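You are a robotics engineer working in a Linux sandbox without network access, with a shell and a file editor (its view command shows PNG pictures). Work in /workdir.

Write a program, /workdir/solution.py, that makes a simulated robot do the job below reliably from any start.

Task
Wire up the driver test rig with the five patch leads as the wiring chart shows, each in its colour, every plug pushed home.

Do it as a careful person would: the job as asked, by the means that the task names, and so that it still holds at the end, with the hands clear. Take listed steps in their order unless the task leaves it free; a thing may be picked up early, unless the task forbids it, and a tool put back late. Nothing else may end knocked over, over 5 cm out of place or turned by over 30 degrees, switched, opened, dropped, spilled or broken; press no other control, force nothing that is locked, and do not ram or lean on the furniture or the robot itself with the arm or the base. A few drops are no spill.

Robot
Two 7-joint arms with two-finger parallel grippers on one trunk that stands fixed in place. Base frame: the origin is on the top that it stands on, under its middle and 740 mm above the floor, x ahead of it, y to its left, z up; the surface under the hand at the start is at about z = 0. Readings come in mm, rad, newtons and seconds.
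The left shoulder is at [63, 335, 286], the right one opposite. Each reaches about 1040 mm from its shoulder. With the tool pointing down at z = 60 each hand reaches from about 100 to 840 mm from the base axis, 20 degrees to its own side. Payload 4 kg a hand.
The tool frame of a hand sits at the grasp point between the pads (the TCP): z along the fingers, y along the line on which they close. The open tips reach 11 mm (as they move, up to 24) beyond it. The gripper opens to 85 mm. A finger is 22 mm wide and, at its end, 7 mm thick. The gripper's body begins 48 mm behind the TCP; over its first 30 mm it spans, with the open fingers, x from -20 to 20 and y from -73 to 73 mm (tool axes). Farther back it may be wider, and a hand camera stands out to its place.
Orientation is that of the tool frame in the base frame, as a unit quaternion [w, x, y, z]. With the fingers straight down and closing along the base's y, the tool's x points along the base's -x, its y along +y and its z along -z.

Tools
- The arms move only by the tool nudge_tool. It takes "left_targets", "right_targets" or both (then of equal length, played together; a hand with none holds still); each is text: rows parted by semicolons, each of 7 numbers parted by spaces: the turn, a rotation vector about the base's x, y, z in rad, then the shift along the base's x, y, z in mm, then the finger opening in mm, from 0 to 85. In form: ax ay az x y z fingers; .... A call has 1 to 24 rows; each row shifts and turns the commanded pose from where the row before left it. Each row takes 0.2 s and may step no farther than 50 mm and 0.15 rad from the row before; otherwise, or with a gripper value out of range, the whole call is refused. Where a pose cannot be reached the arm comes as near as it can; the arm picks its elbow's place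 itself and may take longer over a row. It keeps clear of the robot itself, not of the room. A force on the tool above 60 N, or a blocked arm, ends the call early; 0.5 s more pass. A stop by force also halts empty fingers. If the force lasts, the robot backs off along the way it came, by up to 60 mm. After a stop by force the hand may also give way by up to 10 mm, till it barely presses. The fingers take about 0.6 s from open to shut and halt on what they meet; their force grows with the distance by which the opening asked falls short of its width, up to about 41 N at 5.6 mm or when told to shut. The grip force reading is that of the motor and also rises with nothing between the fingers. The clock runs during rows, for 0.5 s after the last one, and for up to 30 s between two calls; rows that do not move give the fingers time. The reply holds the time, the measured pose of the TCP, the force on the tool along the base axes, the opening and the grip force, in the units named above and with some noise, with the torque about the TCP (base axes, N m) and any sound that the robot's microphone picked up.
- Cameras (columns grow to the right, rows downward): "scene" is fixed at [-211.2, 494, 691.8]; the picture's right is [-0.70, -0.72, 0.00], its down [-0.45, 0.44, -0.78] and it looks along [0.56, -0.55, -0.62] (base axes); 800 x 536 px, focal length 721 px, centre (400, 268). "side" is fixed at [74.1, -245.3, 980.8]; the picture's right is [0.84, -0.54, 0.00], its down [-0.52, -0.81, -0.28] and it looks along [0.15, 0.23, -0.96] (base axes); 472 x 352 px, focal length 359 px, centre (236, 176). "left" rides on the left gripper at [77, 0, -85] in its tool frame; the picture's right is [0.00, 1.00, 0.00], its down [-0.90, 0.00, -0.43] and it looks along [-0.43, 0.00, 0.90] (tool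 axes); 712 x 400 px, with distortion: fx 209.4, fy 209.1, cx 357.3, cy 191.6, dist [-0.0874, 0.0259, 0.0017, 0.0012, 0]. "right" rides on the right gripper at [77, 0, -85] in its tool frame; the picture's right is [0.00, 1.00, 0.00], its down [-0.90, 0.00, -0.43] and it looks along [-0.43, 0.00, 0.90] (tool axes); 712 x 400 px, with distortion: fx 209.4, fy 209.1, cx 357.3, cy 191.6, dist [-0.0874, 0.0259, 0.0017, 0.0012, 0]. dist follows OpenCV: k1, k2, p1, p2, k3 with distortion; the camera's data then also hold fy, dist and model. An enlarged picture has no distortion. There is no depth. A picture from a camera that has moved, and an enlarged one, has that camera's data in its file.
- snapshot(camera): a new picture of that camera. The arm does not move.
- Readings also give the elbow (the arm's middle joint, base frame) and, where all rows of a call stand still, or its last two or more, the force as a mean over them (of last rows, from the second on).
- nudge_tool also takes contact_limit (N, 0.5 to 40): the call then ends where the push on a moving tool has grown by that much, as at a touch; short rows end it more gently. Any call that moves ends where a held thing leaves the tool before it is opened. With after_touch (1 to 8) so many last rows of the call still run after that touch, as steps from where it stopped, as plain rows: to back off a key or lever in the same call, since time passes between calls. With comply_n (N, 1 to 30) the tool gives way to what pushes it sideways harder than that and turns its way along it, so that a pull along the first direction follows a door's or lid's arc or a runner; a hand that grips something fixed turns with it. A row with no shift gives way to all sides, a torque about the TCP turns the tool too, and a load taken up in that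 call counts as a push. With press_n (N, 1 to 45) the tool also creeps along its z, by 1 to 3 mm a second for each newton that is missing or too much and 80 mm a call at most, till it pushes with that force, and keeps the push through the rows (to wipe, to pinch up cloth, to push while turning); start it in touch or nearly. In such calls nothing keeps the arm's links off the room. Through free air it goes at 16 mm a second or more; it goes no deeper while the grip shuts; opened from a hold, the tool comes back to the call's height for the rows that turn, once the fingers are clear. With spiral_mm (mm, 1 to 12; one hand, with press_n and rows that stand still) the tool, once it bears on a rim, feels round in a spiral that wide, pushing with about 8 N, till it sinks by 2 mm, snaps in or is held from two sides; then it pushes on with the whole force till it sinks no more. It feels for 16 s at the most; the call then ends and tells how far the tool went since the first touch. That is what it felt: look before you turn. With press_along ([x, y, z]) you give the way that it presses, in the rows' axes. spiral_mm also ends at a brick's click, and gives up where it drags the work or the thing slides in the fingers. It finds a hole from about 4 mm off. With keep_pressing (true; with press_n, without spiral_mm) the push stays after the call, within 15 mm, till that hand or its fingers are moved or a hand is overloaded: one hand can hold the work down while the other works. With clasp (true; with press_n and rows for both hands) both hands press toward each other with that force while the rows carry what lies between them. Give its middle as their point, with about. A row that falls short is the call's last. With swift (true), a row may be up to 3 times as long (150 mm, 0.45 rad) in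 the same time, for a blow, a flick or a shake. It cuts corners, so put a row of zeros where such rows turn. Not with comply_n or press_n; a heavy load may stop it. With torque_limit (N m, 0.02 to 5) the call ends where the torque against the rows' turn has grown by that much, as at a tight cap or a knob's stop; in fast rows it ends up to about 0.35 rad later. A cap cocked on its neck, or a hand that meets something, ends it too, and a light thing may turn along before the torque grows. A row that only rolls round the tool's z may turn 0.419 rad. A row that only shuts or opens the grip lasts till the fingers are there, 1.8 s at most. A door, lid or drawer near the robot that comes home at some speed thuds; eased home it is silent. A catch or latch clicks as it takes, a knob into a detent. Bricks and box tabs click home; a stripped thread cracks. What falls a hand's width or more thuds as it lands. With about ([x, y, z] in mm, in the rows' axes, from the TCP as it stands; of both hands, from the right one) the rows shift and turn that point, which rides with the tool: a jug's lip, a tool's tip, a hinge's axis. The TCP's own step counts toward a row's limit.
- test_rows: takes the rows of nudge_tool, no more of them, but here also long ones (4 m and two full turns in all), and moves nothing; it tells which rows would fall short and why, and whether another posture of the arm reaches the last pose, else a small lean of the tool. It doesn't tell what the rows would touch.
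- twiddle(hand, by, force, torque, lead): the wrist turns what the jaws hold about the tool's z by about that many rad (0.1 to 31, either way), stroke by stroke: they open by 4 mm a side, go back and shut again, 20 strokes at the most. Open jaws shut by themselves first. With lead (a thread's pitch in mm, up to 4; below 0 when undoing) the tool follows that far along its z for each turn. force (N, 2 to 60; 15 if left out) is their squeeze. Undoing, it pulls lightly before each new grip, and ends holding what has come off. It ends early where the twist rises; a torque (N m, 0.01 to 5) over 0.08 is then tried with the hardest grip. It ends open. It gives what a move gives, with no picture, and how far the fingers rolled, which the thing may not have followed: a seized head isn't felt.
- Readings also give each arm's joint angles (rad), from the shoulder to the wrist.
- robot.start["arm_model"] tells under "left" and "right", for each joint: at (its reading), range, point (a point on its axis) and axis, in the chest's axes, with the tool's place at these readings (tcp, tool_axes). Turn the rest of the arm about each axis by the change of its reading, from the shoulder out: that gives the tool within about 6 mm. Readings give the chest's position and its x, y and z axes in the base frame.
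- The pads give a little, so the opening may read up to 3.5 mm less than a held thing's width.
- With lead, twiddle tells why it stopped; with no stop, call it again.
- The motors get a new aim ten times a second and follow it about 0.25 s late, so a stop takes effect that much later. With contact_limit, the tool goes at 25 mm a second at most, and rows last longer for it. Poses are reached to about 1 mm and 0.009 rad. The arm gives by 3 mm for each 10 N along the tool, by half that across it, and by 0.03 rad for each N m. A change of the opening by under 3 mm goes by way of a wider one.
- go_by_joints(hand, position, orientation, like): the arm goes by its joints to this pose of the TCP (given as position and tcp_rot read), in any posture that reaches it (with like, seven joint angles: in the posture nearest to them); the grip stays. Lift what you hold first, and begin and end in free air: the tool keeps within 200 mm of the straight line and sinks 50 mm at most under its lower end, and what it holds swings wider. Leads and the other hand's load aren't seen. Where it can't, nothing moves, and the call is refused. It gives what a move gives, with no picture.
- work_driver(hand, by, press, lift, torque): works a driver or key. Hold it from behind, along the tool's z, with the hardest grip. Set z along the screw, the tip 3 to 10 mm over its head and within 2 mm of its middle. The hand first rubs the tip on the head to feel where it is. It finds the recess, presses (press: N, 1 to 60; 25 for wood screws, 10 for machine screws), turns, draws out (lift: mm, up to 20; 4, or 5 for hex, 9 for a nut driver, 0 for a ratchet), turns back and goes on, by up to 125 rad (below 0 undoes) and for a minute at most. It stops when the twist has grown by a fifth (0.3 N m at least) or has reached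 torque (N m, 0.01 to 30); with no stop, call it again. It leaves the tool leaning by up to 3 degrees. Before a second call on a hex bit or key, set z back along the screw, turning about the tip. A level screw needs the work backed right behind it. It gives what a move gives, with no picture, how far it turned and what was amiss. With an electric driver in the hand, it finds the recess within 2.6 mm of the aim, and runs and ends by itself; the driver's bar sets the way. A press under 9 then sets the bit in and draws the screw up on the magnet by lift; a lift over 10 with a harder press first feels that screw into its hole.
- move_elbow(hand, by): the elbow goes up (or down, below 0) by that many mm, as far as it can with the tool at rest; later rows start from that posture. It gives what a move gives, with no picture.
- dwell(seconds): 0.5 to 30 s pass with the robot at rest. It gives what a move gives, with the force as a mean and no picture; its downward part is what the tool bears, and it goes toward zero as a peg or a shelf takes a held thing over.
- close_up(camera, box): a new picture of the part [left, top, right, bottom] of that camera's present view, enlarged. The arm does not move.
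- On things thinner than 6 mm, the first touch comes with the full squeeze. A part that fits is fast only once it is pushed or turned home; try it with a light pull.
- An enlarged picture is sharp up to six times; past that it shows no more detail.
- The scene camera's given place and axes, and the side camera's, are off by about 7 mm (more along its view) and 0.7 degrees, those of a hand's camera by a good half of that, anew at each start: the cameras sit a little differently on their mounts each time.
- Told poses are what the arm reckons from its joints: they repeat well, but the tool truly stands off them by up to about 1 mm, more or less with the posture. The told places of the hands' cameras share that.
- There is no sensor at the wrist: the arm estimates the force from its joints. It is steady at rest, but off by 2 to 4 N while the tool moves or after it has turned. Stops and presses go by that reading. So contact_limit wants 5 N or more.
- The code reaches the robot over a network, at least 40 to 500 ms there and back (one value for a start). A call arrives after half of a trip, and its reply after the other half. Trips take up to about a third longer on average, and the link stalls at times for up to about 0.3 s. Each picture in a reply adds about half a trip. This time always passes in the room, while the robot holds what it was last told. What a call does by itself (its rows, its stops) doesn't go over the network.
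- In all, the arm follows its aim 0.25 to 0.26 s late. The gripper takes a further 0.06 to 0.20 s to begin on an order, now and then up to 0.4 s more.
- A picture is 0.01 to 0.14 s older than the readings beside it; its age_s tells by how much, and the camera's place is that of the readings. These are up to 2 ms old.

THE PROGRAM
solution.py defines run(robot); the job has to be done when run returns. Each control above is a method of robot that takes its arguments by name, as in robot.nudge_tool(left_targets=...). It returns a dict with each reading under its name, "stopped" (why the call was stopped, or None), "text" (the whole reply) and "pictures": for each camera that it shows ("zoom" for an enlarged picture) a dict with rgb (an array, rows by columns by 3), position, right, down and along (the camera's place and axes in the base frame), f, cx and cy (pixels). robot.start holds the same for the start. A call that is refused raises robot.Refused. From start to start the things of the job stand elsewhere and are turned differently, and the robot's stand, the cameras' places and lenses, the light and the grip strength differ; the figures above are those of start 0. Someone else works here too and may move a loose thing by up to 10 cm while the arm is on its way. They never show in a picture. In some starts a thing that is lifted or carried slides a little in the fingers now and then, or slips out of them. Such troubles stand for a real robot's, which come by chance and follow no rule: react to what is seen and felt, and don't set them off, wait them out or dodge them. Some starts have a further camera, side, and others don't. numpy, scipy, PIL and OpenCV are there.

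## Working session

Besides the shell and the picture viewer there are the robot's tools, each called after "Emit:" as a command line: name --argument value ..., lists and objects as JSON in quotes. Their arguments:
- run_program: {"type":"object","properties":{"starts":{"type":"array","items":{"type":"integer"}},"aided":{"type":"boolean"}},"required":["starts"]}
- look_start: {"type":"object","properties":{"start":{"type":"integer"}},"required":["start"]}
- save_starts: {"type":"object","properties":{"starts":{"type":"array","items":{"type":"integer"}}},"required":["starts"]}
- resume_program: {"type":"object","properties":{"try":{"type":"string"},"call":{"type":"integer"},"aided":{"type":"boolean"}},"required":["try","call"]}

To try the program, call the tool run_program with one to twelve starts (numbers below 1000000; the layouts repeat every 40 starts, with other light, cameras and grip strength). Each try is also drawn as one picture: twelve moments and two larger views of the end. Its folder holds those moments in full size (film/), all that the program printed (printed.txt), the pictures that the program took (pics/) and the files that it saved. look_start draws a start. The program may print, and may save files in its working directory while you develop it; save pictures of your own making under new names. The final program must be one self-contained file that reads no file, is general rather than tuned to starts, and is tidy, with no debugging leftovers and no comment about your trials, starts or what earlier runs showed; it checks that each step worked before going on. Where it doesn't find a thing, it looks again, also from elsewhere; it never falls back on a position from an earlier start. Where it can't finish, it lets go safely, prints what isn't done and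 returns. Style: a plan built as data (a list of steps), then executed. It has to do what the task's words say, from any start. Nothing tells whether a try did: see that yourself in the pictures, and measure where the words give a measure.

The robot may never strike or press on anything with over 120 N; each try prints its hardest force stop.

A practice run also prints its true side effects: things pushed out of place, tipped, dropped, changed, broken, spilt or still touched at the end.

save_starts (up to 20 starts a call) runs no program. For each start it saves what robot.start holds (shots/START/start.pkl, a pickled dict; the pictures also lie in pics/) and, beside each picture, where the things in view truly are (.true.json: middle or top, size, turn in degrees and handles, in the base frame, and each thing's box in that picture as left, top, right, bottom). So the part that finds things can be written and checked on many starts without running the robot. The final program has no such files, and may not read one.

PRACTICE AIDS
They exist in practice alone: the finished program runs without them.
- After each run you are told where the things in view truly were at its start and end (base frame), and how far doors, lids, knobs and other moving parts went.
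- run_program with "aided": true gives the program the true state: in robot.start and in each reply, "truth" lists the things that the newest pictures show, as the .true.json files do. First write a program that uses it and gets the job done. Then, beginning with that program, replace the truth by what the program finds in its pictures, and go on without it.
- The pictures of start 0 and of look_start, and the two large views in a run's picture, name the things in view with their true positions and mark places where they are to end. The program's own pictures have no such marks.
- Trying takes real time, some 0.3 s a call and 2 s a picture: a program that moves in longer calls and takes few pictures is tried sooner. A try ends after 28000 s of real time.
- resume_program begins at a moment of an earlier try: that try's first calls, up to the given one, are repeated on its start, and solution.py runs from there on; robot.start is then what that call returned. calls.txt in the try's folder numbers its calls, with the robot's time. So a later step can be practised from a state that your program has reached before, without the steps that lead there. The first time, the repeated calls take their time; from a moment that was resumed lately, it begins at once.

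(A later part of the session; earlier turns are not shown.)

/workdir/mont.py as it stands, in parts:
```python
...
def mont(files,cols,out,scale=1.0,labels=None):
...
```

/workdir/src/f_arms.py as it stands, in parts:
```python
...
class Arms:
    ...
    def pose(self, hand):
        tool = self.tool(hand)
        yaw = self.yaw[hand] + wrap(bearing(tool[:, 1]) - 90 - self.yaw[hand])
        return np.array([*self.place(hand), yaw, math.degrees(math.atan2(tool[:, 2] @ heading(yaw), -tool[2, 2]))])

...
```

View /workdir/runs/008_start0/film.png

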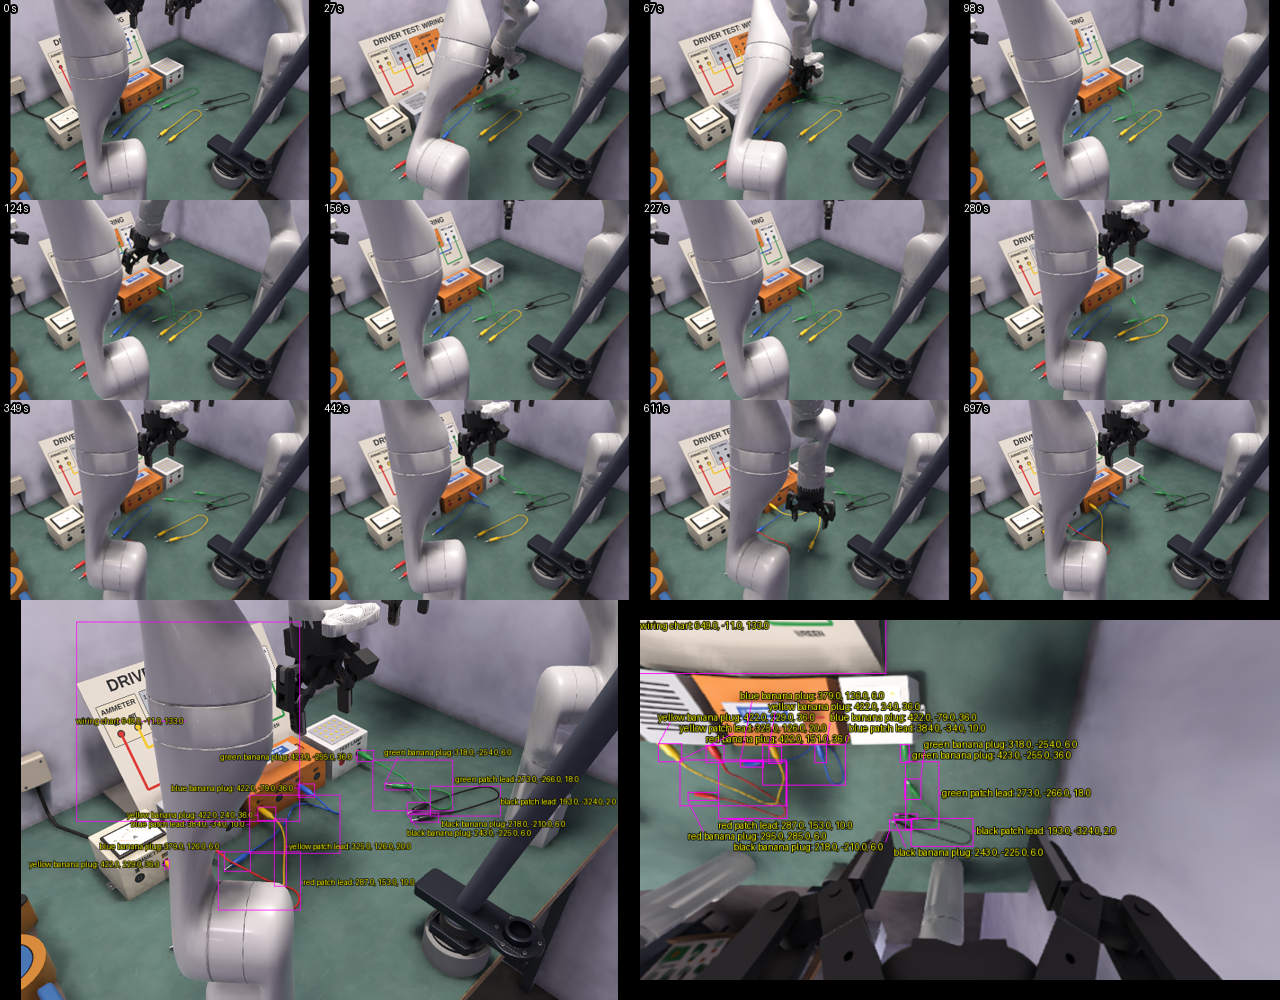

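```bash
cd /workdir && cat > nt.py <<'EOF'
import sys,re
for d in sys.argv[1:]:
    print('==',d)
    prev=None
    for l in open('/workdir/runs/'+d+'/notes.txt'):
        l=l.rstrip()
        l=re.sub(r'stopped in row (\d+) \((\w+) hand\): the force on the tool changed.*',r'TOUCH\1',l)
        l=re.sub(r'stopped in row (\d+) \((\w+) hand\): the force on the tool passed its limit at (\d+) N.*',r'FORCE\3',l)
        l=re.sub(r'; the commanded pose.*','',l)
        print(l[:200])
EOF
python3 nt.py 008_start22 | grep -v "stage1 False" | head -70; cat ld.py mont.py; cat kin.py
```

```text
== 008_start22
16 t22 survey left ([435. 62.9 35.4] -0.01 [ 268.5 216.3 138.1 85.9 10.9 -38.3 -92.4 -141.5 -216.5 -268.5]) [-5.8 -0.3 6.6] [0.3 0.2 0.3]
18 t25 chart [red yellow red black yellow black blue green blue green]
21 t28 order [green blue black yellow red]
24 t30 choose green [(green [346.7 -14.2] 85.5 1.45) (green [388.8 -16.8] 85.5 1.42)] -> (0.54 (green [346.7 -14.2] 85.5 1.45) left 85.5 [385. -78.5 0. -0. ] 7)
29 t40 grasp (green [347.8 -13.5] 86.1 1.50) ([347.3 -20.5] 86.1 24 0.01) gap 11.2 [347.6 -20.7 25.4]
36 t52 stage2 True depth 17.1 [1.70 0.60 -0.70] [416. -78.4 54.2 -0.6 -1.8] TOUCH8
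42 t57 choose green [(green [388.5 -16.4] 70.0 1.41)] -> None
42 t57 drag green left ([384.4 -88.5] 3.83 20 0.00) [260.8 -88.4 26.3 3.8]
44 t60 TROUBLE the cable is not where it was seen
48 t64 choose green [(green [388.3 -16.4] 70.0 1.41)] -> None
48 t64 drag green left ([365.2 -74.3] 66.2 20 0.85) [241.8 -74.2 26.3 66.2]
52 t71 descent stopped [367.5 -77.1 47.6] TOUCH4
52 t71 TROUBLE the fingers landed on something
57 t77 choose green [(green [388.1 -16.2] 70.0 1.41)] -> None
57 t77 drag green left ([ 347. -114.6] 64.3 20 0.34) [ 223.8 -114.6 26.3 64.3]
62 t87 cable gap 2.40
68 t95 choose green [(green [340.3 -89.8] -7.30 1.02)] -> (0.75 (green [340.3 -89.8] -7.30 1.02) right 352.7 [ 385. -205.6 0. 360. ] 9)
81 t114 survey right None [ 5. 0.3 -10.4] [0. 0. 0.]
92 t123 survey right None [ 5. 0.4 -10.5] [0. 0. 0.]
103 t133 survey right None [ 5.1 0.3 -10.5] [0. 0. 0.]
103 t133 TROUBLE the ten sockets were not found
109 t146 choose green [(green [340.6 -90.1] -7.00 1.03)] -> (0.75 (green [340.6 -90.1] -7.00 1.03) right 353.0 [ 385. -205.6 0. 360. ] 9)
122 t164 survey right None [ 5. 0.3 -10.5] [0. 0. 0.]
133 t174 survey right None [ 5. 0.4 -10.5] [0. 0. 0.]
144 t184 survey right None [ 5. 0.4 -10.5] [0. 0. 0.]
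144 t184 TROUBLE the ten sockets were not found
150 t197 choose green [(green [340.5 -90.1] -6.60 1.01)] -> None
150 t197 drag green left ([273.4 -92.3] 13.3 20 0.04) [197.9 -59.2 26.3 13.3]
155 t205 cable gap 2.80
161 t212 choose green [(green [345.3 -68.1] -20.6 1.36)] -> (0.85 (green [345.3 -68.1] -20.6 1.36) right 339.4 [ 385. -205.6 0. 360. ] 9)
174 t231 survey right ([435.2 64.1 36.1] 0.05 [ 268.2 215.9 137.6 85.6 10.5 -38.5 -92.5 -141.5 -216.5 -268.2]) [ 5.2 0.3 -10.4] [-0.1 0.1 0.1]
179 t240 grasp (green [345.9 -67.7] -20.0 1.50) ([339.4 -65.3] -20.0 24 0.13) gap 11.2 [339.4 -64.8 25.9]
186 t250 stage2 True depth 19.6 [4.60 0.30 -4.60] [ 418.6 -204.8 54.7 360.1 -0.3] TOUCH8
194 t265 choose blue [(blue [280.4 196.3] 91.2 1.44) (blue [322.4 197.5] 91.2 1.43)] -> (0.86 (blue [280.4 196.3] 91.2 1.44) left 91.2 [385. -29.4 0. -0. ] 6)
199 t275 grasp (blue [281.2 195. ] 92.7 1.50) ([281.5 188. ] 92.7 24 0.01) gap 11.2 [281.6 187.6 24.9]
206 t287 stage2 False depth 18.8 [-20.0 1.70 6.90] [417.5 -29.6 53.8 -0.7 -1.8] None
209 t290 TROUBLE the left arm fell short of its pose
213 t294 choose blue [(blue [316.3 152.2] 85.1 1.45) (blue [416.5 -34.1] -2.20 1.01)] -> (0.74 (blue [316.3 152.2] 85.1 1.45) left 85.1 [385. -29.4 0. -0. ] 6)
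218 t304 grasp (blue [316.5 151.1] 85.5 1.50) ([315.9 144.1] 85.5 24 0.01) gap 11.2 [315.7 143.7 25.4]
221 t311 TROUBLE the left arm fell short of its pose
227 t318 choose black [(black [ 243.2 -151.4] 81.8 1.21) (black [ 226.3 -143.5] 71.8 1.21)] -> (0.80 (black [ 243.2 -151.4] 81.8 1.21) left 81.8 [385. 24.7 0. -0. ] 5)
229 t322 TROUBLE the plug is not where it was seen
233 t327 choose black [(black [ 243.2 -151.6] 81.8 1.22) (black [ 226.3 -143.7] 71.8 1.21)] -> (0.76 (black [ 226.3 -143.7] 71.8 1.21) left 71.8 [385. 24.7 0. -0. ] 5)
235 t331 TROUBLE the plug is not where it was seen
239 t336 choose black [(black [ 243.3 -151.9] 81.8 1.24) (black [ 226.3 -144.3] 71.8 1.20)] -> (0.80 (black [ 243.3 -151.9] 81.8 1.24) left 81.8 [385. 24.7 0. -0. ] 5)
241 t340 TROUBLE the plug is not where it was seen
245 t345 choose black [(black [ 243. -152.4] 81.8 1.21) (black [ 225.9 -144.6] 71.8 1.19)] -> (0.76 (black [ 225.9 -144.6] 71.8 1.19) left 71.8 [385. 24.7 0. -0. ] 5)
247 t349 TROUBLE the plug is not where it was seen
251 t354 choose black [(black [ 226.3 -143.4] 71.8 1.23) (black [ 243.2 -151.6] 81.8 1.22)] -> None
251 t354 TROUBLE the black lead lies out of reach
255 t356 choose black [(black [ 242.9 -152.5] 81.8 1.21) (black [ 226.3 -143.4] 71.8 1.20)] -> None
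255 t356 TROUBLE the black lead lies out of reach
259 t359 choose black [(black [ 243.3 -151.4] 81.8 1.21) (black [ 226.3 -144.1] 71.8 1.19)] -> None
259 t359 TROUBLE the black lead lies out of reach
263 t362 choose black [(black [ 243.2 -151.4] 81.8 1.21) (black [ 226.3 -143.4] 71.8 1.21)] -> None
263 t362 TROUBLE the black lead lies out of reach
267 t364 choose yellow [(yellow [192.2 98.2] 70.0 1.42) (yellow [211.5 99.1] 84.5 1.42)] -> (0.68 (yellow [192.2 98.2] 70.0 1.42) left 70.0 [385. 73.8 0. -0. ] 4)
271 t373 descent stopped [187.5 87.6 28.4] TOUCH5
273 t375 grasp (yellow [192.2 97.7] 69.4 1.50) ([188.3 87.4] 69.4 17 1.47) gap 11.2 [188.5 87.6 29. ]
280 t386 stage2 False depth 20.8 [-19.6 0.40 6.50] [416.1 73.8 57.4 -0.5 -1.5] None
283 t389 TROUBLE the left arm fell short of its pose
288 t395 choose yellow [(yellow [216.9 119.4] 143.9 1.43) (yellow [416.5 76.1] 0.60 1.00)] -> (1.00 (yellow [216.9 119.4] 143.9 1.43) left 143.9 [385. 73.8 0. -0. ] 4)
294 t408 grasp (yellow [217.4 117.5] 144.5 1.50) ([223.1 113.4] 144.5 24 0.01) gap 11.2 [223.2 112.9 24.6]
298 t417 TROUBLE the left arm fell short of its pose
304 t425 choose red [(red [163.8 274.4] 90.6 1.40) (red [122. 274.4] 90.6 1.40)] -> None
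304 t425 drag red right ([165.4 195.6] 270.7 20 0.00) [238. 41.8 26.3 270.7]
310 t438 cable gap 2.80
317 t451 choose red [(red [236.1 119.4] 91.8 1.46) (red [155.8 160.4] 95.1 1.45)] -> (0.75 (red [236.1 119.4] 91.8 1.46) left 91.8 [385. 201. 0. -0.] 2)
322 t461 grasp (red [236.7 117.9] 91.8 1.50) ([236.9 110.9] 91.8 24 0.00) gap 11.2 [237. 110.6 25.4]
import pickle,numpy as np,glob
def pics(run,tag=None):
    out=[]
    for name,t,k,r,last in pickle.load(open(run+'/log.pkl','rb')):
        if name in('close_up','snapshot') and (tag is None or t==tag):
            p=dict(list(r['pictures'].values())[0]);p['tag']=t;p['hand']=k['camera'];p['last']=last;p['truth']=r.get('truth');out.append(p)
    return out
def bgr(p): return np.ascontiguousarray(p['rgb'][...,::-1])
import sys,cv2,numpy as np
def mont(files,cols,out,scale=1.0,labels=None):
    ims=[cv2.imread(f) if isinstance(f,str) else f for f in files]
    ims=[cv2.resize(i,None,fx=scale,fy=scale,interpolation=cv2.INTER_AREA if scale<1 else cv2.INTER_CUBIC) for i in ims]
    h=max(i.shape[0] for i in ims);w=max(i.shape[1] for i in ims)
    rows=(len(ims)+cols-1)//cols
    M=np.zeros((rows*h,cols*w,3),np.uint8)
    for k,i in enumerate(ims):
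        r,c=divmod(k,cols);M[r*h:r*h+i.shape[0],c*w:c*w+i.shape[1]]=i
        l=labels[k] if labels else (files[k][-28:] if isinstance(files[k],str) else str(k))
        cv2.putText(M,l,(c*w+3,r*h+12),0,0.4,(0,0,0),3);cv2.putText(M,l,(c*w+3,r*h+12),0,0.4,(0,255,255),1)
    cv2.imwrite(out,M)
if __name__=='__main__':
    mont(sys.argv[4:],int(sys.argv[2]),sys.argv[1],float(sys.argv[3]))
import numpy as np
from scipy.spatial.transform import Rotation as Rot
def fk(m,q,chest=np.array([0,0,285.8])):
    R=np.eye(3);t=np.zeros(3);pts=[];axs=[]
    for a,p,ax,qq in zip(m['at'],m['point'],m['axis'],q):
        p=np.array(p);ax=np.array(ax);ax=ax/np.linalg.norm(ax)
        pts.append(R@p+t+chest);axs.append(R@ax)
        J=Rot.from_rotvec(ax*(qq-a)).as_matrix()
        t=R@(p-J@p)+t;R=R@J
    return R@np.array(m['tcp'])+t+chest,R@np.array(m['tool_axes']).T,np.array(pts),np.array(axs)
def ik(m,p,Rt,q0,fix=None):
    q=np.array(q0,float)
    for it in range(200):
        P,R,pts,axs=fk(m,q)
        e=np.r_[(p-P)/300,Rot.from_matrix(Rt@R.T).as_rotvec()]
        if np.linalg.norm(e)<1e-4:break
        J=np.vstack([np.cross(axs,P-pts).T/300,axs.T])
        if fix is not None:J[:,fix]=0
        d=J.T@np.linalg.solve(J@J.T+1e-3*np.eye(6),e);q+=d*min(1,.3/abs(d).max())
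    return q,np.linalg.norm(e),pts
```

```bash
cd /workdir && cat > ld.py <<'EOF'
import pickle,numpy as np,glob,cv2
def load(run):
    d=pickle.load(open('/workdir/runs/'+run+'/log.pkl','rb'))
    return d['start'],d['log']
def dec(p):
    p=dict(p)
    if p['rgb'].ndim<3: p['rgb']=cv2.imdecode(p['rgb'],1)
    return p
def pics(run,tags=None,log=None):
    out=[]
    for name,t,k,r,last,info in (log or load(run)[1]):
        if name in('close_up','snapshot') and (tags is None or t in tags):
            p=dec(list(r['pictures'].values())[0]);p.update(tag=t,hand=k['camera'],last=last,truth=r.get('truth'),info=info,call=info['call'],box=k.get('box'));out.append(p)
    return out
def bgr(p): return np.ascontiguousarray(p['rgb'][...,::-1])
EOF
python3 -c "
from ld import *;from mont import mont
P=pics('008_start0',['aim','near','miss','home'])
print([(p['call'],p['tag'],p['rgb'].shape,p['box']) for p in P][:6])
mont([bgr(p) for p in P[:18]],9,'tmp/a.png',0.42,[str(p['call'])+p['tag'] for p in P])
import cv2;print(cv2.imread('tmp/a.png').shape)
"
```

```text
[(31, 'aim', (398, 712, 3), [352, 176, 360, 307]), (34, 'near', (398, 712, 3), [352, 176, 360, 294]), (37, 'home', (398, 712, 3), [352, 176, 360, 271]), (177, 'aim', (398, 712, 3), [352, 189, 361, 323]), (180, 'near', (398, 712, 3), [352, 189, 360, 310]), (182, 'miss', (398, 712, 3), [352, 189, 361, 305])]
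(334, 2691, 3)
```

View /workdir/tmp/a.png

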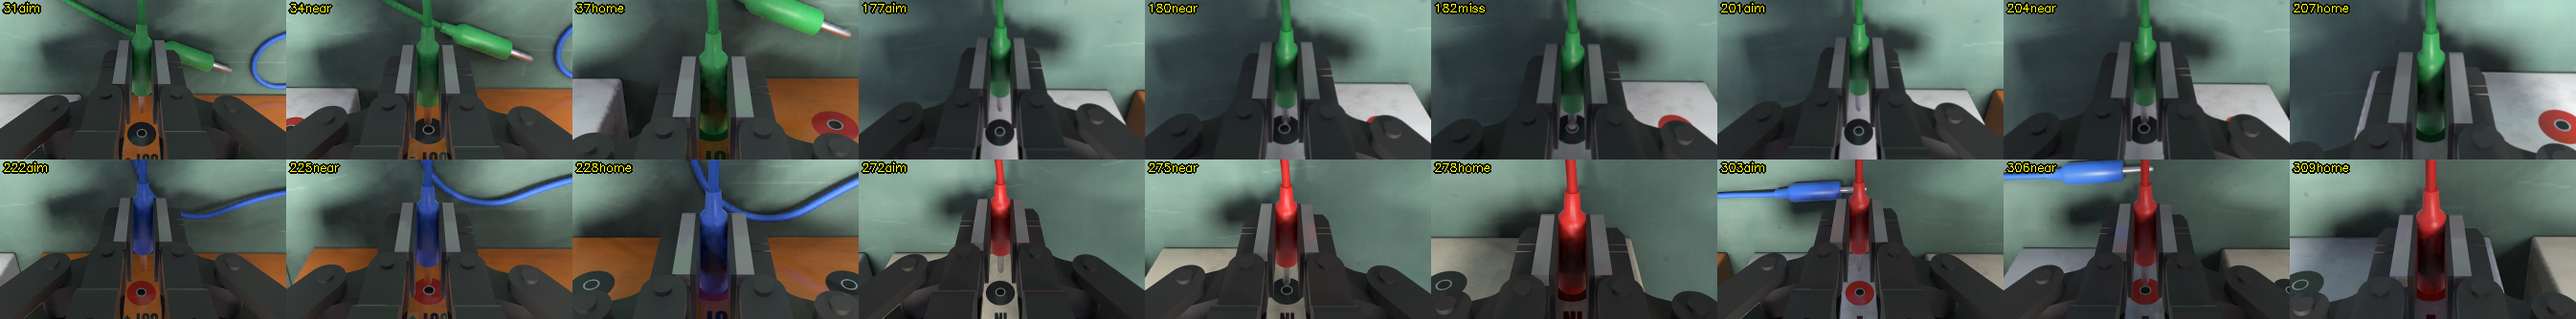

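```bash
cd /workdir && grep -h TROUBLE runs/008*/notes.txt | sed -E 's/^[0-9]+ t[0-9]+ //; s/row [0-9]+/row N/; s/at [0-9]+ N/at N/' | cut -c1-150 | sort | uniq -c | sort -rn; grep -h "stage1" runs/008*/notes.txt | sed -E 's/.*depth (-?[0-9.]+).*/\1/' | sort -n | tr '\n' ' '; python3 - <<'EOF'
from ld import *
import collections
for r in ['008_start0','008_start22']:
    st,L=load(r)
    c=collections.Counter()
    for e in L:
        t=e[3].get('text','')
        for l in t.split('\n'):
            if 'sound' in l.lower() or 'heard' in l.lower(): c[l[:100]]+=1
    print(c)
print(L[35][3]['text'])
print(L[35][3].keys())
EOF
```

```text
     53 TROUBLE the ten sockets were not found
     29 TROUBLE the black lead lies out of reach
     14 TROUBLE the left arm fell short of its pose
     10 TROUBLE the blue lead lies out of reach
      7 TROUBLE the pin missed the socket
      6 TROUBLE the fingers did not close on the cable alone
      4 TROUBLE the plug is not where it was seen
      4 TROUBLE the left arm was stopped: stopped in row N (left hand): the force on the tool passed its limit at N (the readings are from after the stop); th
      3 TROUBLE the cable is not where it was seen
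      2 TROUBLE the red lead lies out of reach
      2 TROUBLE the fingers landed on something
      1 TROUBLE the right arm was stopped: stopped in row N (right hand): the arm was blocked; the commanded pose is now the measured one
      1 TROUBLE the right arm fell short of its pose
-1.3 -0.4 -0.3 -0.3 -0.0 0.3 1.6 5.6 5.8 6.2 6.3 6.3 6.7 7.2 7.3 7.6 7.7 7.7 7.7 7.8 7.8 7.9 7.9 7.9 7.9 7.9 7.9 8.0 8.1 8.1 8.1 8.1 8.1 8.1 8.2 8.3 8.3 8.3 8.3 8.3 8.3 8.4 8.9 Counter({'heard: snap': 7, 'heard: pop': 2, 'heard: thud': 1})
Counter({'heard: snap': 5, 'heard: thud': 2, 'heard: pop': 1})
time: 52.2
left_position: [416.0, -78.4, 54.2]
left_tcp_rot: [-0.016, 0.005, 1.0, 0.005]
left_force: [1.7, 0.6, -0.7]
left_torque: [-0.07, 0.0, -0.01]
left_finger_gap: 11.2
left_gripper_force: 20.0
left_joint angles: [0.808, 0.838, -0.058, 1.445, 0.031, 0.888, 2.283]
left_elbow: [280.0, 108.0, 567.8]
right_position: [419.5, -330.8, 320.2]
right_tcp_rot: [0.0, 1.0, 0.0, -0.001]
right_force: [-1.0, 4.9, -4.2]
right_torque: [-0.44, 0.01, -0.31]
right_finger_gap: 85.2
right_gripper_force: 0.0
right_joint angles: [-0.089, 0.133, -0.096, 1.674, 0.012, 1.337, -0.009]
right_elbow: [114.0, -340.1, 703.0]
left joints allow a turn about the tool's z of: [1.396, -6.109]
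chest position: [-0.1, 0.1, 285.8]
chest axes: [[1.0, 0.0, 0.0], [0.0, 1.0, 0.0], [0.0, 0.0, 1.0]]
heard: snap
stopped in row 8 (left hand): the force on the tool changed by as much as was asked; the commanded pose now lies on the row's line, as far along as the tool got
dict_keys(['stopped', 'text', 'time', 'left_position', 'left_tcp_rot', 'left_force', 'left_torque', 'left_finger_gap', 'left_gripper_force', 'left_joint angles', 'left_elbow', 'right_position', 'right_tcp_rot', 'right_force', 'right_torque', 'right_finger_gap', 'right_gripper_force', 'right_joint angles', 'right_elbow', "left joints allow a turn about the tool's z of", 'chest position', 'chest axes', 'heard', 'stopped in row 8 (left hand)', 'truth', 'pictures'])
```

```bash
cd /workdir && python3 - <<'EOF'
from ld import *
for r in ['008_start0','008_start22','008_start1','008_start14','008_start24','008_start6']:
    st,L=load(r)
    print(r,[(e[5]['call'],e[3]['heard'],e[2].get('contact_limit')) for e in L if 'heard' in e[3]])
    print('  keys',set(k for e in L for k in e[3] if not k.startswith(('left_','right_','stopped in'))) - {'text','time','stopped','chest position','chest axes','truth','pictures','heard'})
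EOF
for s in 1 14 24 6; do python3 nt.py 008_start$s | grep -B2 -E "stage1 True" | cut -c1-150| grep -v choose; done | head -50
```

```text
008_start0 [(36, 'snap', 20), (51, 'thud', None), (152, 'pop', None), (206, 'snap', 20), (227, 'snap', 20), (277, 'snap', 20), (289, 'pop', None), (308, 'snap', 20), (326, 'snap', 20), (346, 'snap', 20)]
  keys {'3.06 times; it has an f, cx and cy of its own', '3.20 times; it has an f, cx and cy of its own', '2.51 times; it has an f, cx and cy of its own', '1.63 times; it has an f, cx and cy of its own', '4.14 times; it has an f, cx and cy of its own', '3.31 times; it has an f, cx and cy of its own', '2.38 times; it has an f, cx and cy of its own', '2.72 times; it has an f, cx and cy of its own', '2.81 times; it has an f, cx and cy of its own', '2.80 times; it has an f, cx and cy of its own', '2.60 times; it has an f, cx and cy of its own', '2.61 times; it has an f, cx and cy of its own', '3.37 times; it has an f, cx and cy of its own', '2.40 times; it has an f, cx and cy of its own', '4.19 times; it has an f, cx and cy of its own', "left joints allow a turn about the tool's z of", '3.34 times; it has an f, cx and cy of its own', '1.62 times; it has an f, cx and cy of its own', '3.18 times; it has an f, cx and cy of its own', '3.40 times; it has an f, cx and cy of its own', '2.48 times; it has an f, cx and cy of its own', '2.63 times; it has an f, cx and cy of its own', '2.10 times; it has an f, cx and cy of its own', '2.45 times; it has an f, cx and cy of its own', '2.50 times; it has an f, cx and cy of its own', '2.79 times; it has an f, cx and cy of its own', '2.94 times; it has an f, cx and cy of its own', '2.46 times; it has an f, cx and cy of its own', '3.15 times; it has an f, cx and cy of its own', '3.08 times; it has an f,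 cx and cy of its own', '2.86 times; it has an f, cx and cy of its own', '3.35 times; it has an f, cx and cy of its own', '3.02 times; it has an f, cx and cy of its own', 'stops so far', '2.71 times; it has an f, cx and cy of its own', '2.90 times; it has an f, cx and cy of its own', '2.37 times; it has an f, cx and cy of its own', '3.99 times; it has an f, cx and cy of its own', '2.56 times; it has an f, cx and cy of its own', '4.18 times; it has an f, cx and cy of its own', '3.14 times; it has an f, cx and cy of its own', '2.54 times; it has an f, cx and cy of its own', '2.97 times; it has an f, cx and cy of its own', '2.64 times; it has an f, cx and cy of its own', '2.62 times; it has an f, cx and cy of its own', '2.82 times; it has an f, cx and cy of its own', '2.39 times; it has an f, cx and cy of its own', "right joints allow a turn about the tool's z of", '2.88 times; it has an f, cx and cy of its own', '2.73 times; it has an f, cx and cy of its own', '4.23 times; it has an f, cx and cy of its own', '2.99 times; it has an f, cx and cy of its own'}
008_start22 [(36, 'snap', 20), (156, 'pop', None), (186, 'snap', 20), (206, 'snap', 20), (224, 'thud', None), (280, 'snap', 20), (301, 'thud', None), (329, 'snap', 20)]
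  keys {'1.63 times; it has an f, cx and cy of its own', 'the right upper arm leant on something, up to 27 N', 'right hand out of reach, approached as far as the arm can', '2.95 times; it has an f, cx and cy of its own', '2.85 times; it has an f, cx and cy of its own', '2.72 times; it has an f, cx and cy of its own', '2.83 times; it has an f, cx and cy of its own', '2.80 times; it has an f, cx and cy of its own', '2.60 times; it has an f, cx and cy of its own', '2.49 times; it has an f, cx and cy of its own', '2.42 times; it has an f, cx and cy of its own', '4.13 times; it has an f, cx and cy of its own', '3.34 times; it has an f, cx and cy of its own', "left joints allow a turn about the tool's z of", '1.62 times; it has an f, cx and cy of its own', '2.59 times; it has an f, cx and cy of its own', '3.57 times; it has an f, cx and cy of its own', '3.85 times; it has an f, cx and cy of its own', '2.63 times; it has an f, cx and cy of its own', '3.96 times; it has an f, cx and cy of its own', '2.10 times; it has an f, cx and cy of its own', '2.45 times; it has an f, cx and cy of its own', '2.50 times; it has an f, cx and cy of its own', '2.79 times; it has an f, cx and cy of its own', '3.02 times; it has an f, cx and cy of its own', '2.94 times; it has an f, cx and cy of its own', '3.04 times; it has an f, cx and cy of its own', '2.96 times; it has an f, cx and cy of its own', '3.08 times; it has an f, cx and cy of its own', '3.35 times; it has an f, cx and cy of its own', '3.52 times; it has an f, cx and cy of its own', '3.89 times; it has an f, cx and cy of its own', '2.65 times; it has an f, cx and cy of its own', '2.71 times; it has an f, cx and cy of its own', '3.58 times; it has an f, cx and cy of its own', '2.76 times; it has an f, cx and cy of its own', 'stops so far',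 '3.17 times; it has an f, cx and cy of its own', '2.67 times; it has an f, cx and cy of its own', '2.57 times; it has an f, cx and cy of its own', '3.19 times; it has an f, cx and cy of its own', '4.52 times; it has an f, cx and cy of its own', '3.36 times; it has an f, cx and cy of its own', '3.77 times; it has an f, cx and cy of its own', '2.82 times; it has an f, cx and cy of its own', '2.62 times; it has an f, cx and cy of its own', "right joints allow a turn about the tool's z of", '2.74 times; it has an f, cx and cy of its own', '2.52 times; it has an f, cx and cy of its own', '3.15 times; it has an f, cx and cy of its own', '2.58 times; it has an f, cx and cy of its own', '2.41 times; it has an f, cx and cy of its own', '2.99 times; it has an f, cx and cy of its own', '2.77 times; it has an f, cx and cy of its own'}
008_start1 [(37, 'snap', 20), (467, 'snap', 20), (487, 'snap', 20), (505, 'snap', 20), (921, 'snap', 20), (941, 'snap', 20)]
  keys {'3.49 times; it has an f, cx and cy of its own', '2.75 times; it has an f, cx and cy of its own', '2.51 times; it has an f, cx and cy of its own', '1.63 times; it has an f, cx and cy of its own', '4.29 times; it has an f, cx and cy of its own', '2.38 times; it has an f, cx and cy of its own', '2.66 times; it has an f, cx and cy of its own', '2.72 times; it has an f, cx and cy of its own', '2.80 times; it has an f, cx and cy of its own', '2.60 times; it has an f, cx and cy of its own', '2.69 times; it has an f, cx and cy of its own', '3.43 times; it has an f, cx and cy of its own', '2.87 times; it has an f, cx and cy of its own', '1.62 times; it has an f, cx and cy of its own', '2.48 times; it has an f, cx and cy of its own', '2.63 times; it has an f, cx and cy of its own', '2.70 times; it has an f, cx and cy of its own',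 '3.12 times; it has an f, cx and cy of its own', '2.10 times; it has an f, cx and cy of its own', '2.86 times; it has an f, cx and cy of its own', '2.50 times; it has an f, cx and cy of its own', '4.89 times; it has an f, cx and cy of its own', '3.38 times; it has an f, cx and cy of its own', '2.65 times; it has an f, cx and cy of its own', '2.37 times; it has an f, cx and cy of its own', '2.84 times; it has an f, cx and cy of its own', '2.64 times; it has an f, cx and cy of its own', '2.62 times; it has an f, cx and cy of its own', '2.39 times; it has an f, cx and cy of its own', '4.37 times; it has an f, cx and cy of its own', '2.55 times; it has an f, cx and cy of its own', '4.33 times; it has an f, cx and cy of its own', '2.74 times; it has an f, cx and cy of its own', '4.65 times; it has an f, cx and cy of its own', '4.24 times; it has an f, cx and cy of its own', '4.88 times; it has an f, cx and cy of its own', '3.32 times; it has an f, cx and cy of its own', '4.42 times; it has an f, cx and cy of its own', '2.95 times; it has an f, cx and cy of its own', '2.81 times; it has an f, cx and cy of its own', '5.18 times; it has an f, cx and cy of its own', '2.83 times; it has an f, cx and cy of its own', '4.15 times; it has an f, cx and cy of its own', '5.17 times; it has an f, cx and cy of its own', '2.36 times; it has an f, cx and cy of its own', '2.61 times; it has an f, cx and cy of its own', '2.49 times; it has an f, cx and cy of its own', '2.40 times; it has an f, cx and cy of its own', "left joints allow a turn about the tool's z of", '3.00 times; it has an f, cx and cy of its own', '2.59 times; it has an f, cx and cy of its own', '4.82 times; it has an f, cx and cy of its own', '5.21 times; it has an f, cx and cy of its own', '4.85 times; it has an f, cx and cy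 of its own', '3.29 times; it has an f, cx and cy of its own', '2.45 times; it has an f, cx and cy of its own', '2.53 times; it has an f, cx and cy of its own', '3.35 times; it has an f, cx and cy of its own', '2.76 times; it has an f, cx and cy of its own', '2.71 times; it has an f, cx and cy of its own', '3.03 times; it has an f, cx and cy of its own', '2.67 times; it has an f, cx and cy of its own', '2.57 times; it has an f, cx and cy of its own', '2.54 times; it has an f, cx and cy of its own', '2.82 times; it has an f, cx and cy of its own', "right joints allow a turn about the tool's z of", '4.60 times; it has an f, cx and cy of its own', '2.52 times; it has an f, cx and cy of its own', '2.73 times; it has an f, cx and cy of its own', '2.47 times; it has an f, cx and cy of its own', '2.68 times; it has an f, cx and cy of its own', '4.63 times; it has an f, cx and cy of its own'}
008_start14 [(36, 'snap', 20), (86, 'snap', 20), (127, 'snap', 20), (156, 'snap', 20), (1006, 'snap', 20), (1121, 'snap', 20)]
  keys {'3.49 times; it has an f, cx and cy of its own', '2.75 times; it has an f, cx and cy of its own', '1.63 times; it has an f, cx and cy of its own', '2.85 times; it has an f, cx and cy of its own', '2.66 times; it has an f, cx and cy of its own', '2.72 times; it has an f, cx and cy of its own', '2.80 times; it has an f, cx and cy of its own', '2.44 times; it has an f, cx and cy of its own', '3.30 times; it has an f, cx and cy of its own', '2.60 times; it has an f, cx and cy of its own', '2.69 times; it has an f, cx and cy of its own', '3.51 times; it has an f, cx and cy of its own', '1.62 times; it has an f, cx and cy of its own', '3.85 times; it has an f, cx and cy of its own', '2.48 times; it has an f, cx and cy of its own', '2.93 times; it has an f, cx and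 cy of its own', '3.11 times; it has an f, cx and cy of its own', '3.93 times; it has an f, cx and cy of its own', '2.70 times; it has an f, cx and cy of its own', '3.12 times; it has an f, cx and cy of its own', '2.10 times; it has an f, cx and cy of its own', '3.47 times; it has an f, cx and cy of its own', '2.65 times; it has an f, cx and cy of its own', '2.90 times; it has an f, cx and cy of its own', '2.43 times; it has an f, cx and cy of its own', '2.56 times; it has an f, cx and cy of its own', '3.94 times; it has an f, cx and cy of its own', '2.64 times; it has an f, cx and cy of its own', '2.62 times; it has an f, cx and cy of its own', '2.55 times; it has an f, cx and cy of its own', '2.74 times; it has an f, cx and cy of its own', '5.59 times; it has an f, cx and cy of its own', '2.99 times; it has an f, cx and cy of its own', '3.50 times; it has an f, cx and cy of its own', '3.28 times; it has an f, cx and cy of its own', 'head pan, tilt', '3.10 times; it has an f, cx and cy of its own', '2.61 times; it has an f, cx and cy of its own', '2.49 times; it has an f, cx and cy of its own', '3.27 times; it has an f, cx and cy of its own', "left joints allow a turn about the tool's z of", '3.00 times; it has an f, cx and cy of its own', '3.88 times; it has an f, cx and cy of its own', '2.59 times; it has an f, cx and cy of its own', '3.29 times; it has an f, cx and cy of its own', '2.78 times; it has an f, cx and cy of its own', '3.09 times; it has an f, cx and cy of its own', '3.22 times; it has an f, cx and cy of its own', '2.98 times; it has an f, cx and cy of its own', '2.45 times; it has an f, cx and cy of its own', '2.91 times; it has an f, cx and cy of its own', '2.79 times; it has an f, cx and cy of its own', '2.46 times; it has an f, cx and cy of its own', '2.96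 times; it has an f, cx and cy of its own', '2.89 times; it has an f, cx and cy of its own', '2.53 times; it has an f, cx and cy of its own', '2.71 times; it has an f, cx and cy of its own', '2.76 times; it has an f, cx and cy of its own', '4.01 times; it has an f, cx and cy of its own', '3.26 times; it has an f, cx and cy of its own', '2.67 times; it has an f, cx and cy of its own', '2.57 times; it has an f, cx and cy of its own', '3.19 times; it has an f, cx and cy of its own', '2.54 times; it has an f, cx and cy of its own', '2.97 times; it has an f, cx and cy of its own', '3.13 times; it has an f, cx and cy of its own', '2.82 times; it has an f, cx and cy of its own', "right joints allow a turn about the tool's z of", '2.52 times; it has an f, cx and cy of its own', '2.73 times; it has an f, cx and cy of its own', '2.58 times; it has an f, cx and cy of its own', '2.47 times; it has an f, cx and cy of its own', '2.68 times; it has an f, cx and cy of its own', '3.16 times; it has an f, cx and cy of its own', '2.77 times; it has an f, cx and cy of its own'}
008_start24 [(36, 'snap', 20), (54, 'snap', 20), (121, 'snap', 20), (139, 'thud', None), (153, 'snap', 20), (187, 'snap', 20), (225, 'snap', 20), (245, 'pop, thud', None), (262, 'snap', 20), (276, 'pop', None), (294, 'snap', 20)]
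  keys {'4.17 times; it has an f, cx and cy of its own', '2.75 times; it has an f, cx and cy of its own', '2.51 times; it has an f, cx and cy of its own', '1.63 times; it has an f, cx and cy of its own', '3.32 times; it has an f, cx and cy of its own', '4.14 times; it has an f, cx and cy of its own', '2.95 times; it has an f, cx and cy of its own', '2.85 times; it has an f, cx and cy of its own', 'head pan, tilt', '2.69 times; it has an f, cx and cy of its own', '3.27 times; it has an f, cx and cy of its own', '4.13 times; it has an f, cx and cy of its own', "left joints allow a turn about the tool's z of", '2.87 times; it has an f, cx and cy of its own', '1.62 times; it has an f, cx and cy of its own', '2.48 times; it has an f, cx and cy of its own', '3.22 times; it has an f, cx and cy of its own', '2.10 times; it has an f, cx and cy of its own', '2.45 times; it has an f, cx and cy of its own', '3.15 times; it has an f, cx and cy of its own', '2.91 times; it has an f, cx and cy of its own', '2.94 times; it has an f, cx and cy of its own', '4.22 times; it has an f, cx and cy of its own', '2.96 times; it has an f, cx and cy of its own', 'stops so far', '2.90 times; it has an f, cx and cy of its own', '3.25 times; it has an f, cx and cy of its own', '4.09 times; it has an f, cx and cy of its own', '2.67 times; it has an f, cx and cy of its own', '4.18 times; it has an f, cx and cy of its own', '3.48 times; it has an f, cx and cy of its own', "right joints allow a turn about the tool's z of"}
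008_start6 [(36, 'snap', 20), (260, 'snap', 20), (473, 'snap', 20), (670, 'snap', 20), (702, 'pop', None)]
  keys {'3.49 times; it has an f, cx and cy of its own', '2.51 times; it has an f, cx and cy of its own', '1.63 times; it has an f, cx and cy of its own', '3.31 times; it has an f, cx and cy of its own', '2.85 times; it has an f, cx and cy of its own', '2.66 times; it has an f, cx and cy of its own', '3.91 times; it has an f, cx and cy of its own', '2.69 times; it has an f, cx and cy of its own', '2.42 times; it has an f, cx and cy of its own', '2.87 times; it has an f, cx and cy of its own', '1.62 times; it has an f, cx and cy of its own', '3.40 times; it has an f, cx and cy of its own', '2.63 times; it has an f, cx and cy of its own', '3.93 times; it has an f, cx and cy of its own', '2.70 times; it has an f, cx and cy of its own', '2.10 times; it has an f, cx and cy of its own', '2.50 times; it has an f, cx and cy of its own', '2.86 times; it has an f, cx and cy of its own', '3.47 times; it has an f, cx and cy of its own', '3.52 times; it has an f, cx and cy of its own', '2.65 times; it has an f, cx and cy of its own', '2.90 times; it has an f, cx and cy of its own', '2.43 times; it has an f, cx and cy of its own', '2.56 times; it has an f, cx and cy of its own', '3.42 times; it has an f, cx and cy of its own', '2.84 times; it has an f, cx and cy of its own', '3.48 times; it has an f, cx and cy of its own', '2.64 times; it has an f, cx and cy of its own', '2.39 times; it has an f, cx and cy of its own', '2.55 times; it has an f, cx and cy of its own', '2.74 times; it has an f, cx and cy of its own', '2.41 times; it has an f, cx and cy of its own', '3.50 times; it has an f, cx and cy of its own', '3.39 times; it has an f, cx and cy of its own', '3.28 times; it has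 an f, cx and cy of its own', 'head pan, tilt', '2.83 times; it has an f, cx and cy of its own', '2.49 times; it has an f, cx and cy of its own', "left joints allow a turn about the tool's z of", '3.88 times; it has an f, cx and cy of its own', '3.29 times; it has an f, cx and cy of its own', '2.98 times; it has an f, cx and cy of its own', '2.45 times; it has an f, cx and cy of its own', '2.91 times; it has an f, cx and cy of its own', '3.67 times; it has an f, cx and cy of its own', '2.53 times; it has an f, cx and cy of its own', '3.69 times; it has an f, cx and cy of its own', '2.89 times; it has an f, cx and cy of its own', 'stops so far', '2.71 times; it has an f, cx and cy of its own', '4.01 times; it has an f, cx and cy of its own', '4.09 times; it has an f, cx and cy of its own', '2.67 times; it has an f, cx and cy of its own', '2.57 times; it has an f, cx and cy of its own', '2.54 times; it has an f, cx and cy of its own', "right joints allow a turn about the tool's z of", '2.88 times; it has an f, cx and cy of its own', '2.52 times; it has an f, cx and cy of its own', '3.24 times; it has an f, cx and cy of its own', '2.68 times; it has an f, cx and cy of its own', '3.65 times; it has an f, cx and cy of its own'}
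479 t808 grasp (red [183.3 110. ] 128.8 1.50) ([187.7 104.5] 128.8 24 0.02) gap 11.2 [187.2 104.8 25.3]
486 t822 stage1 True [-0.5 -0.5 -0. ] depth 7.8 [1.00 0.60 0.00] TOUCH5
--
933 t1584 grasp (yellow [ 227. -102.7] 165.1 1.50) ([ 233.7 -104.5] 165.1 24 0.02) gap 11.2 [ 233.8 -105.1 26. ]
940 t1599 stage1 True [ 0. -0.3 -0.1] depth 8.1 [0.70 -0.80 -0.50] TOUCH5
98 t139 grasp (green [301.4 81.2] -163.3 1.44) ([311.9 84.4] -163.3 17 3.01) gap 11.9 [311.9 84. 25.6]
105 t154 stage1 True [-0.1 0.1 -0.4] depth 0.3 [-1.60 1.80 -1.20] TOUCH5
94 t115 grasp (green [339. -92.2] -16.7 1.48) ([328.5 -89.1] -16.7 32 3.96) gap 11.8 [328.6 -89.9 25.5]
100 t123 stage1 True [ 0.2 -0.2 0.4] depth 1.6 [0.40 0.50 -1.10] TOUCH5
485 t775 grasp (yellow [208.4 4. ] 88.2 1.50) ([208.2 -3. ] 88.2 32 1.02) gap 10.8 [208.1 -2.9 26.3]
491 t786 stage1 True [-0.6 -0.4 0.1] depth -1.3 [1.40 1.50 0.10] TOUCH5
--
597 t954 descent stopped [194.6 58.8 27.3] TOUCH5
599 t957 grasp (yellow [194.9 69.9] 82.7 1.50) ([193.5 59. ] 82.7 20 0.87) gap 11.5 [194.8 58.7 27.6]
605 t968 stage1 True [-0.4 0. 0.2] depth -0.4 [-0.20 1.40 -1.50] TOUCH5
--
631 t1016 grasp (yellow [207.1 64.8] 61.2 1.50) ([201.8 55.1] 61.2 17 3.35) gap 11.5 [204.3 52.8 27. ]
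637 t1026 stage1 True [0.7 0. 0.3] depth -0.3 [-1.10 1.20 0.60] TOUCH5
```

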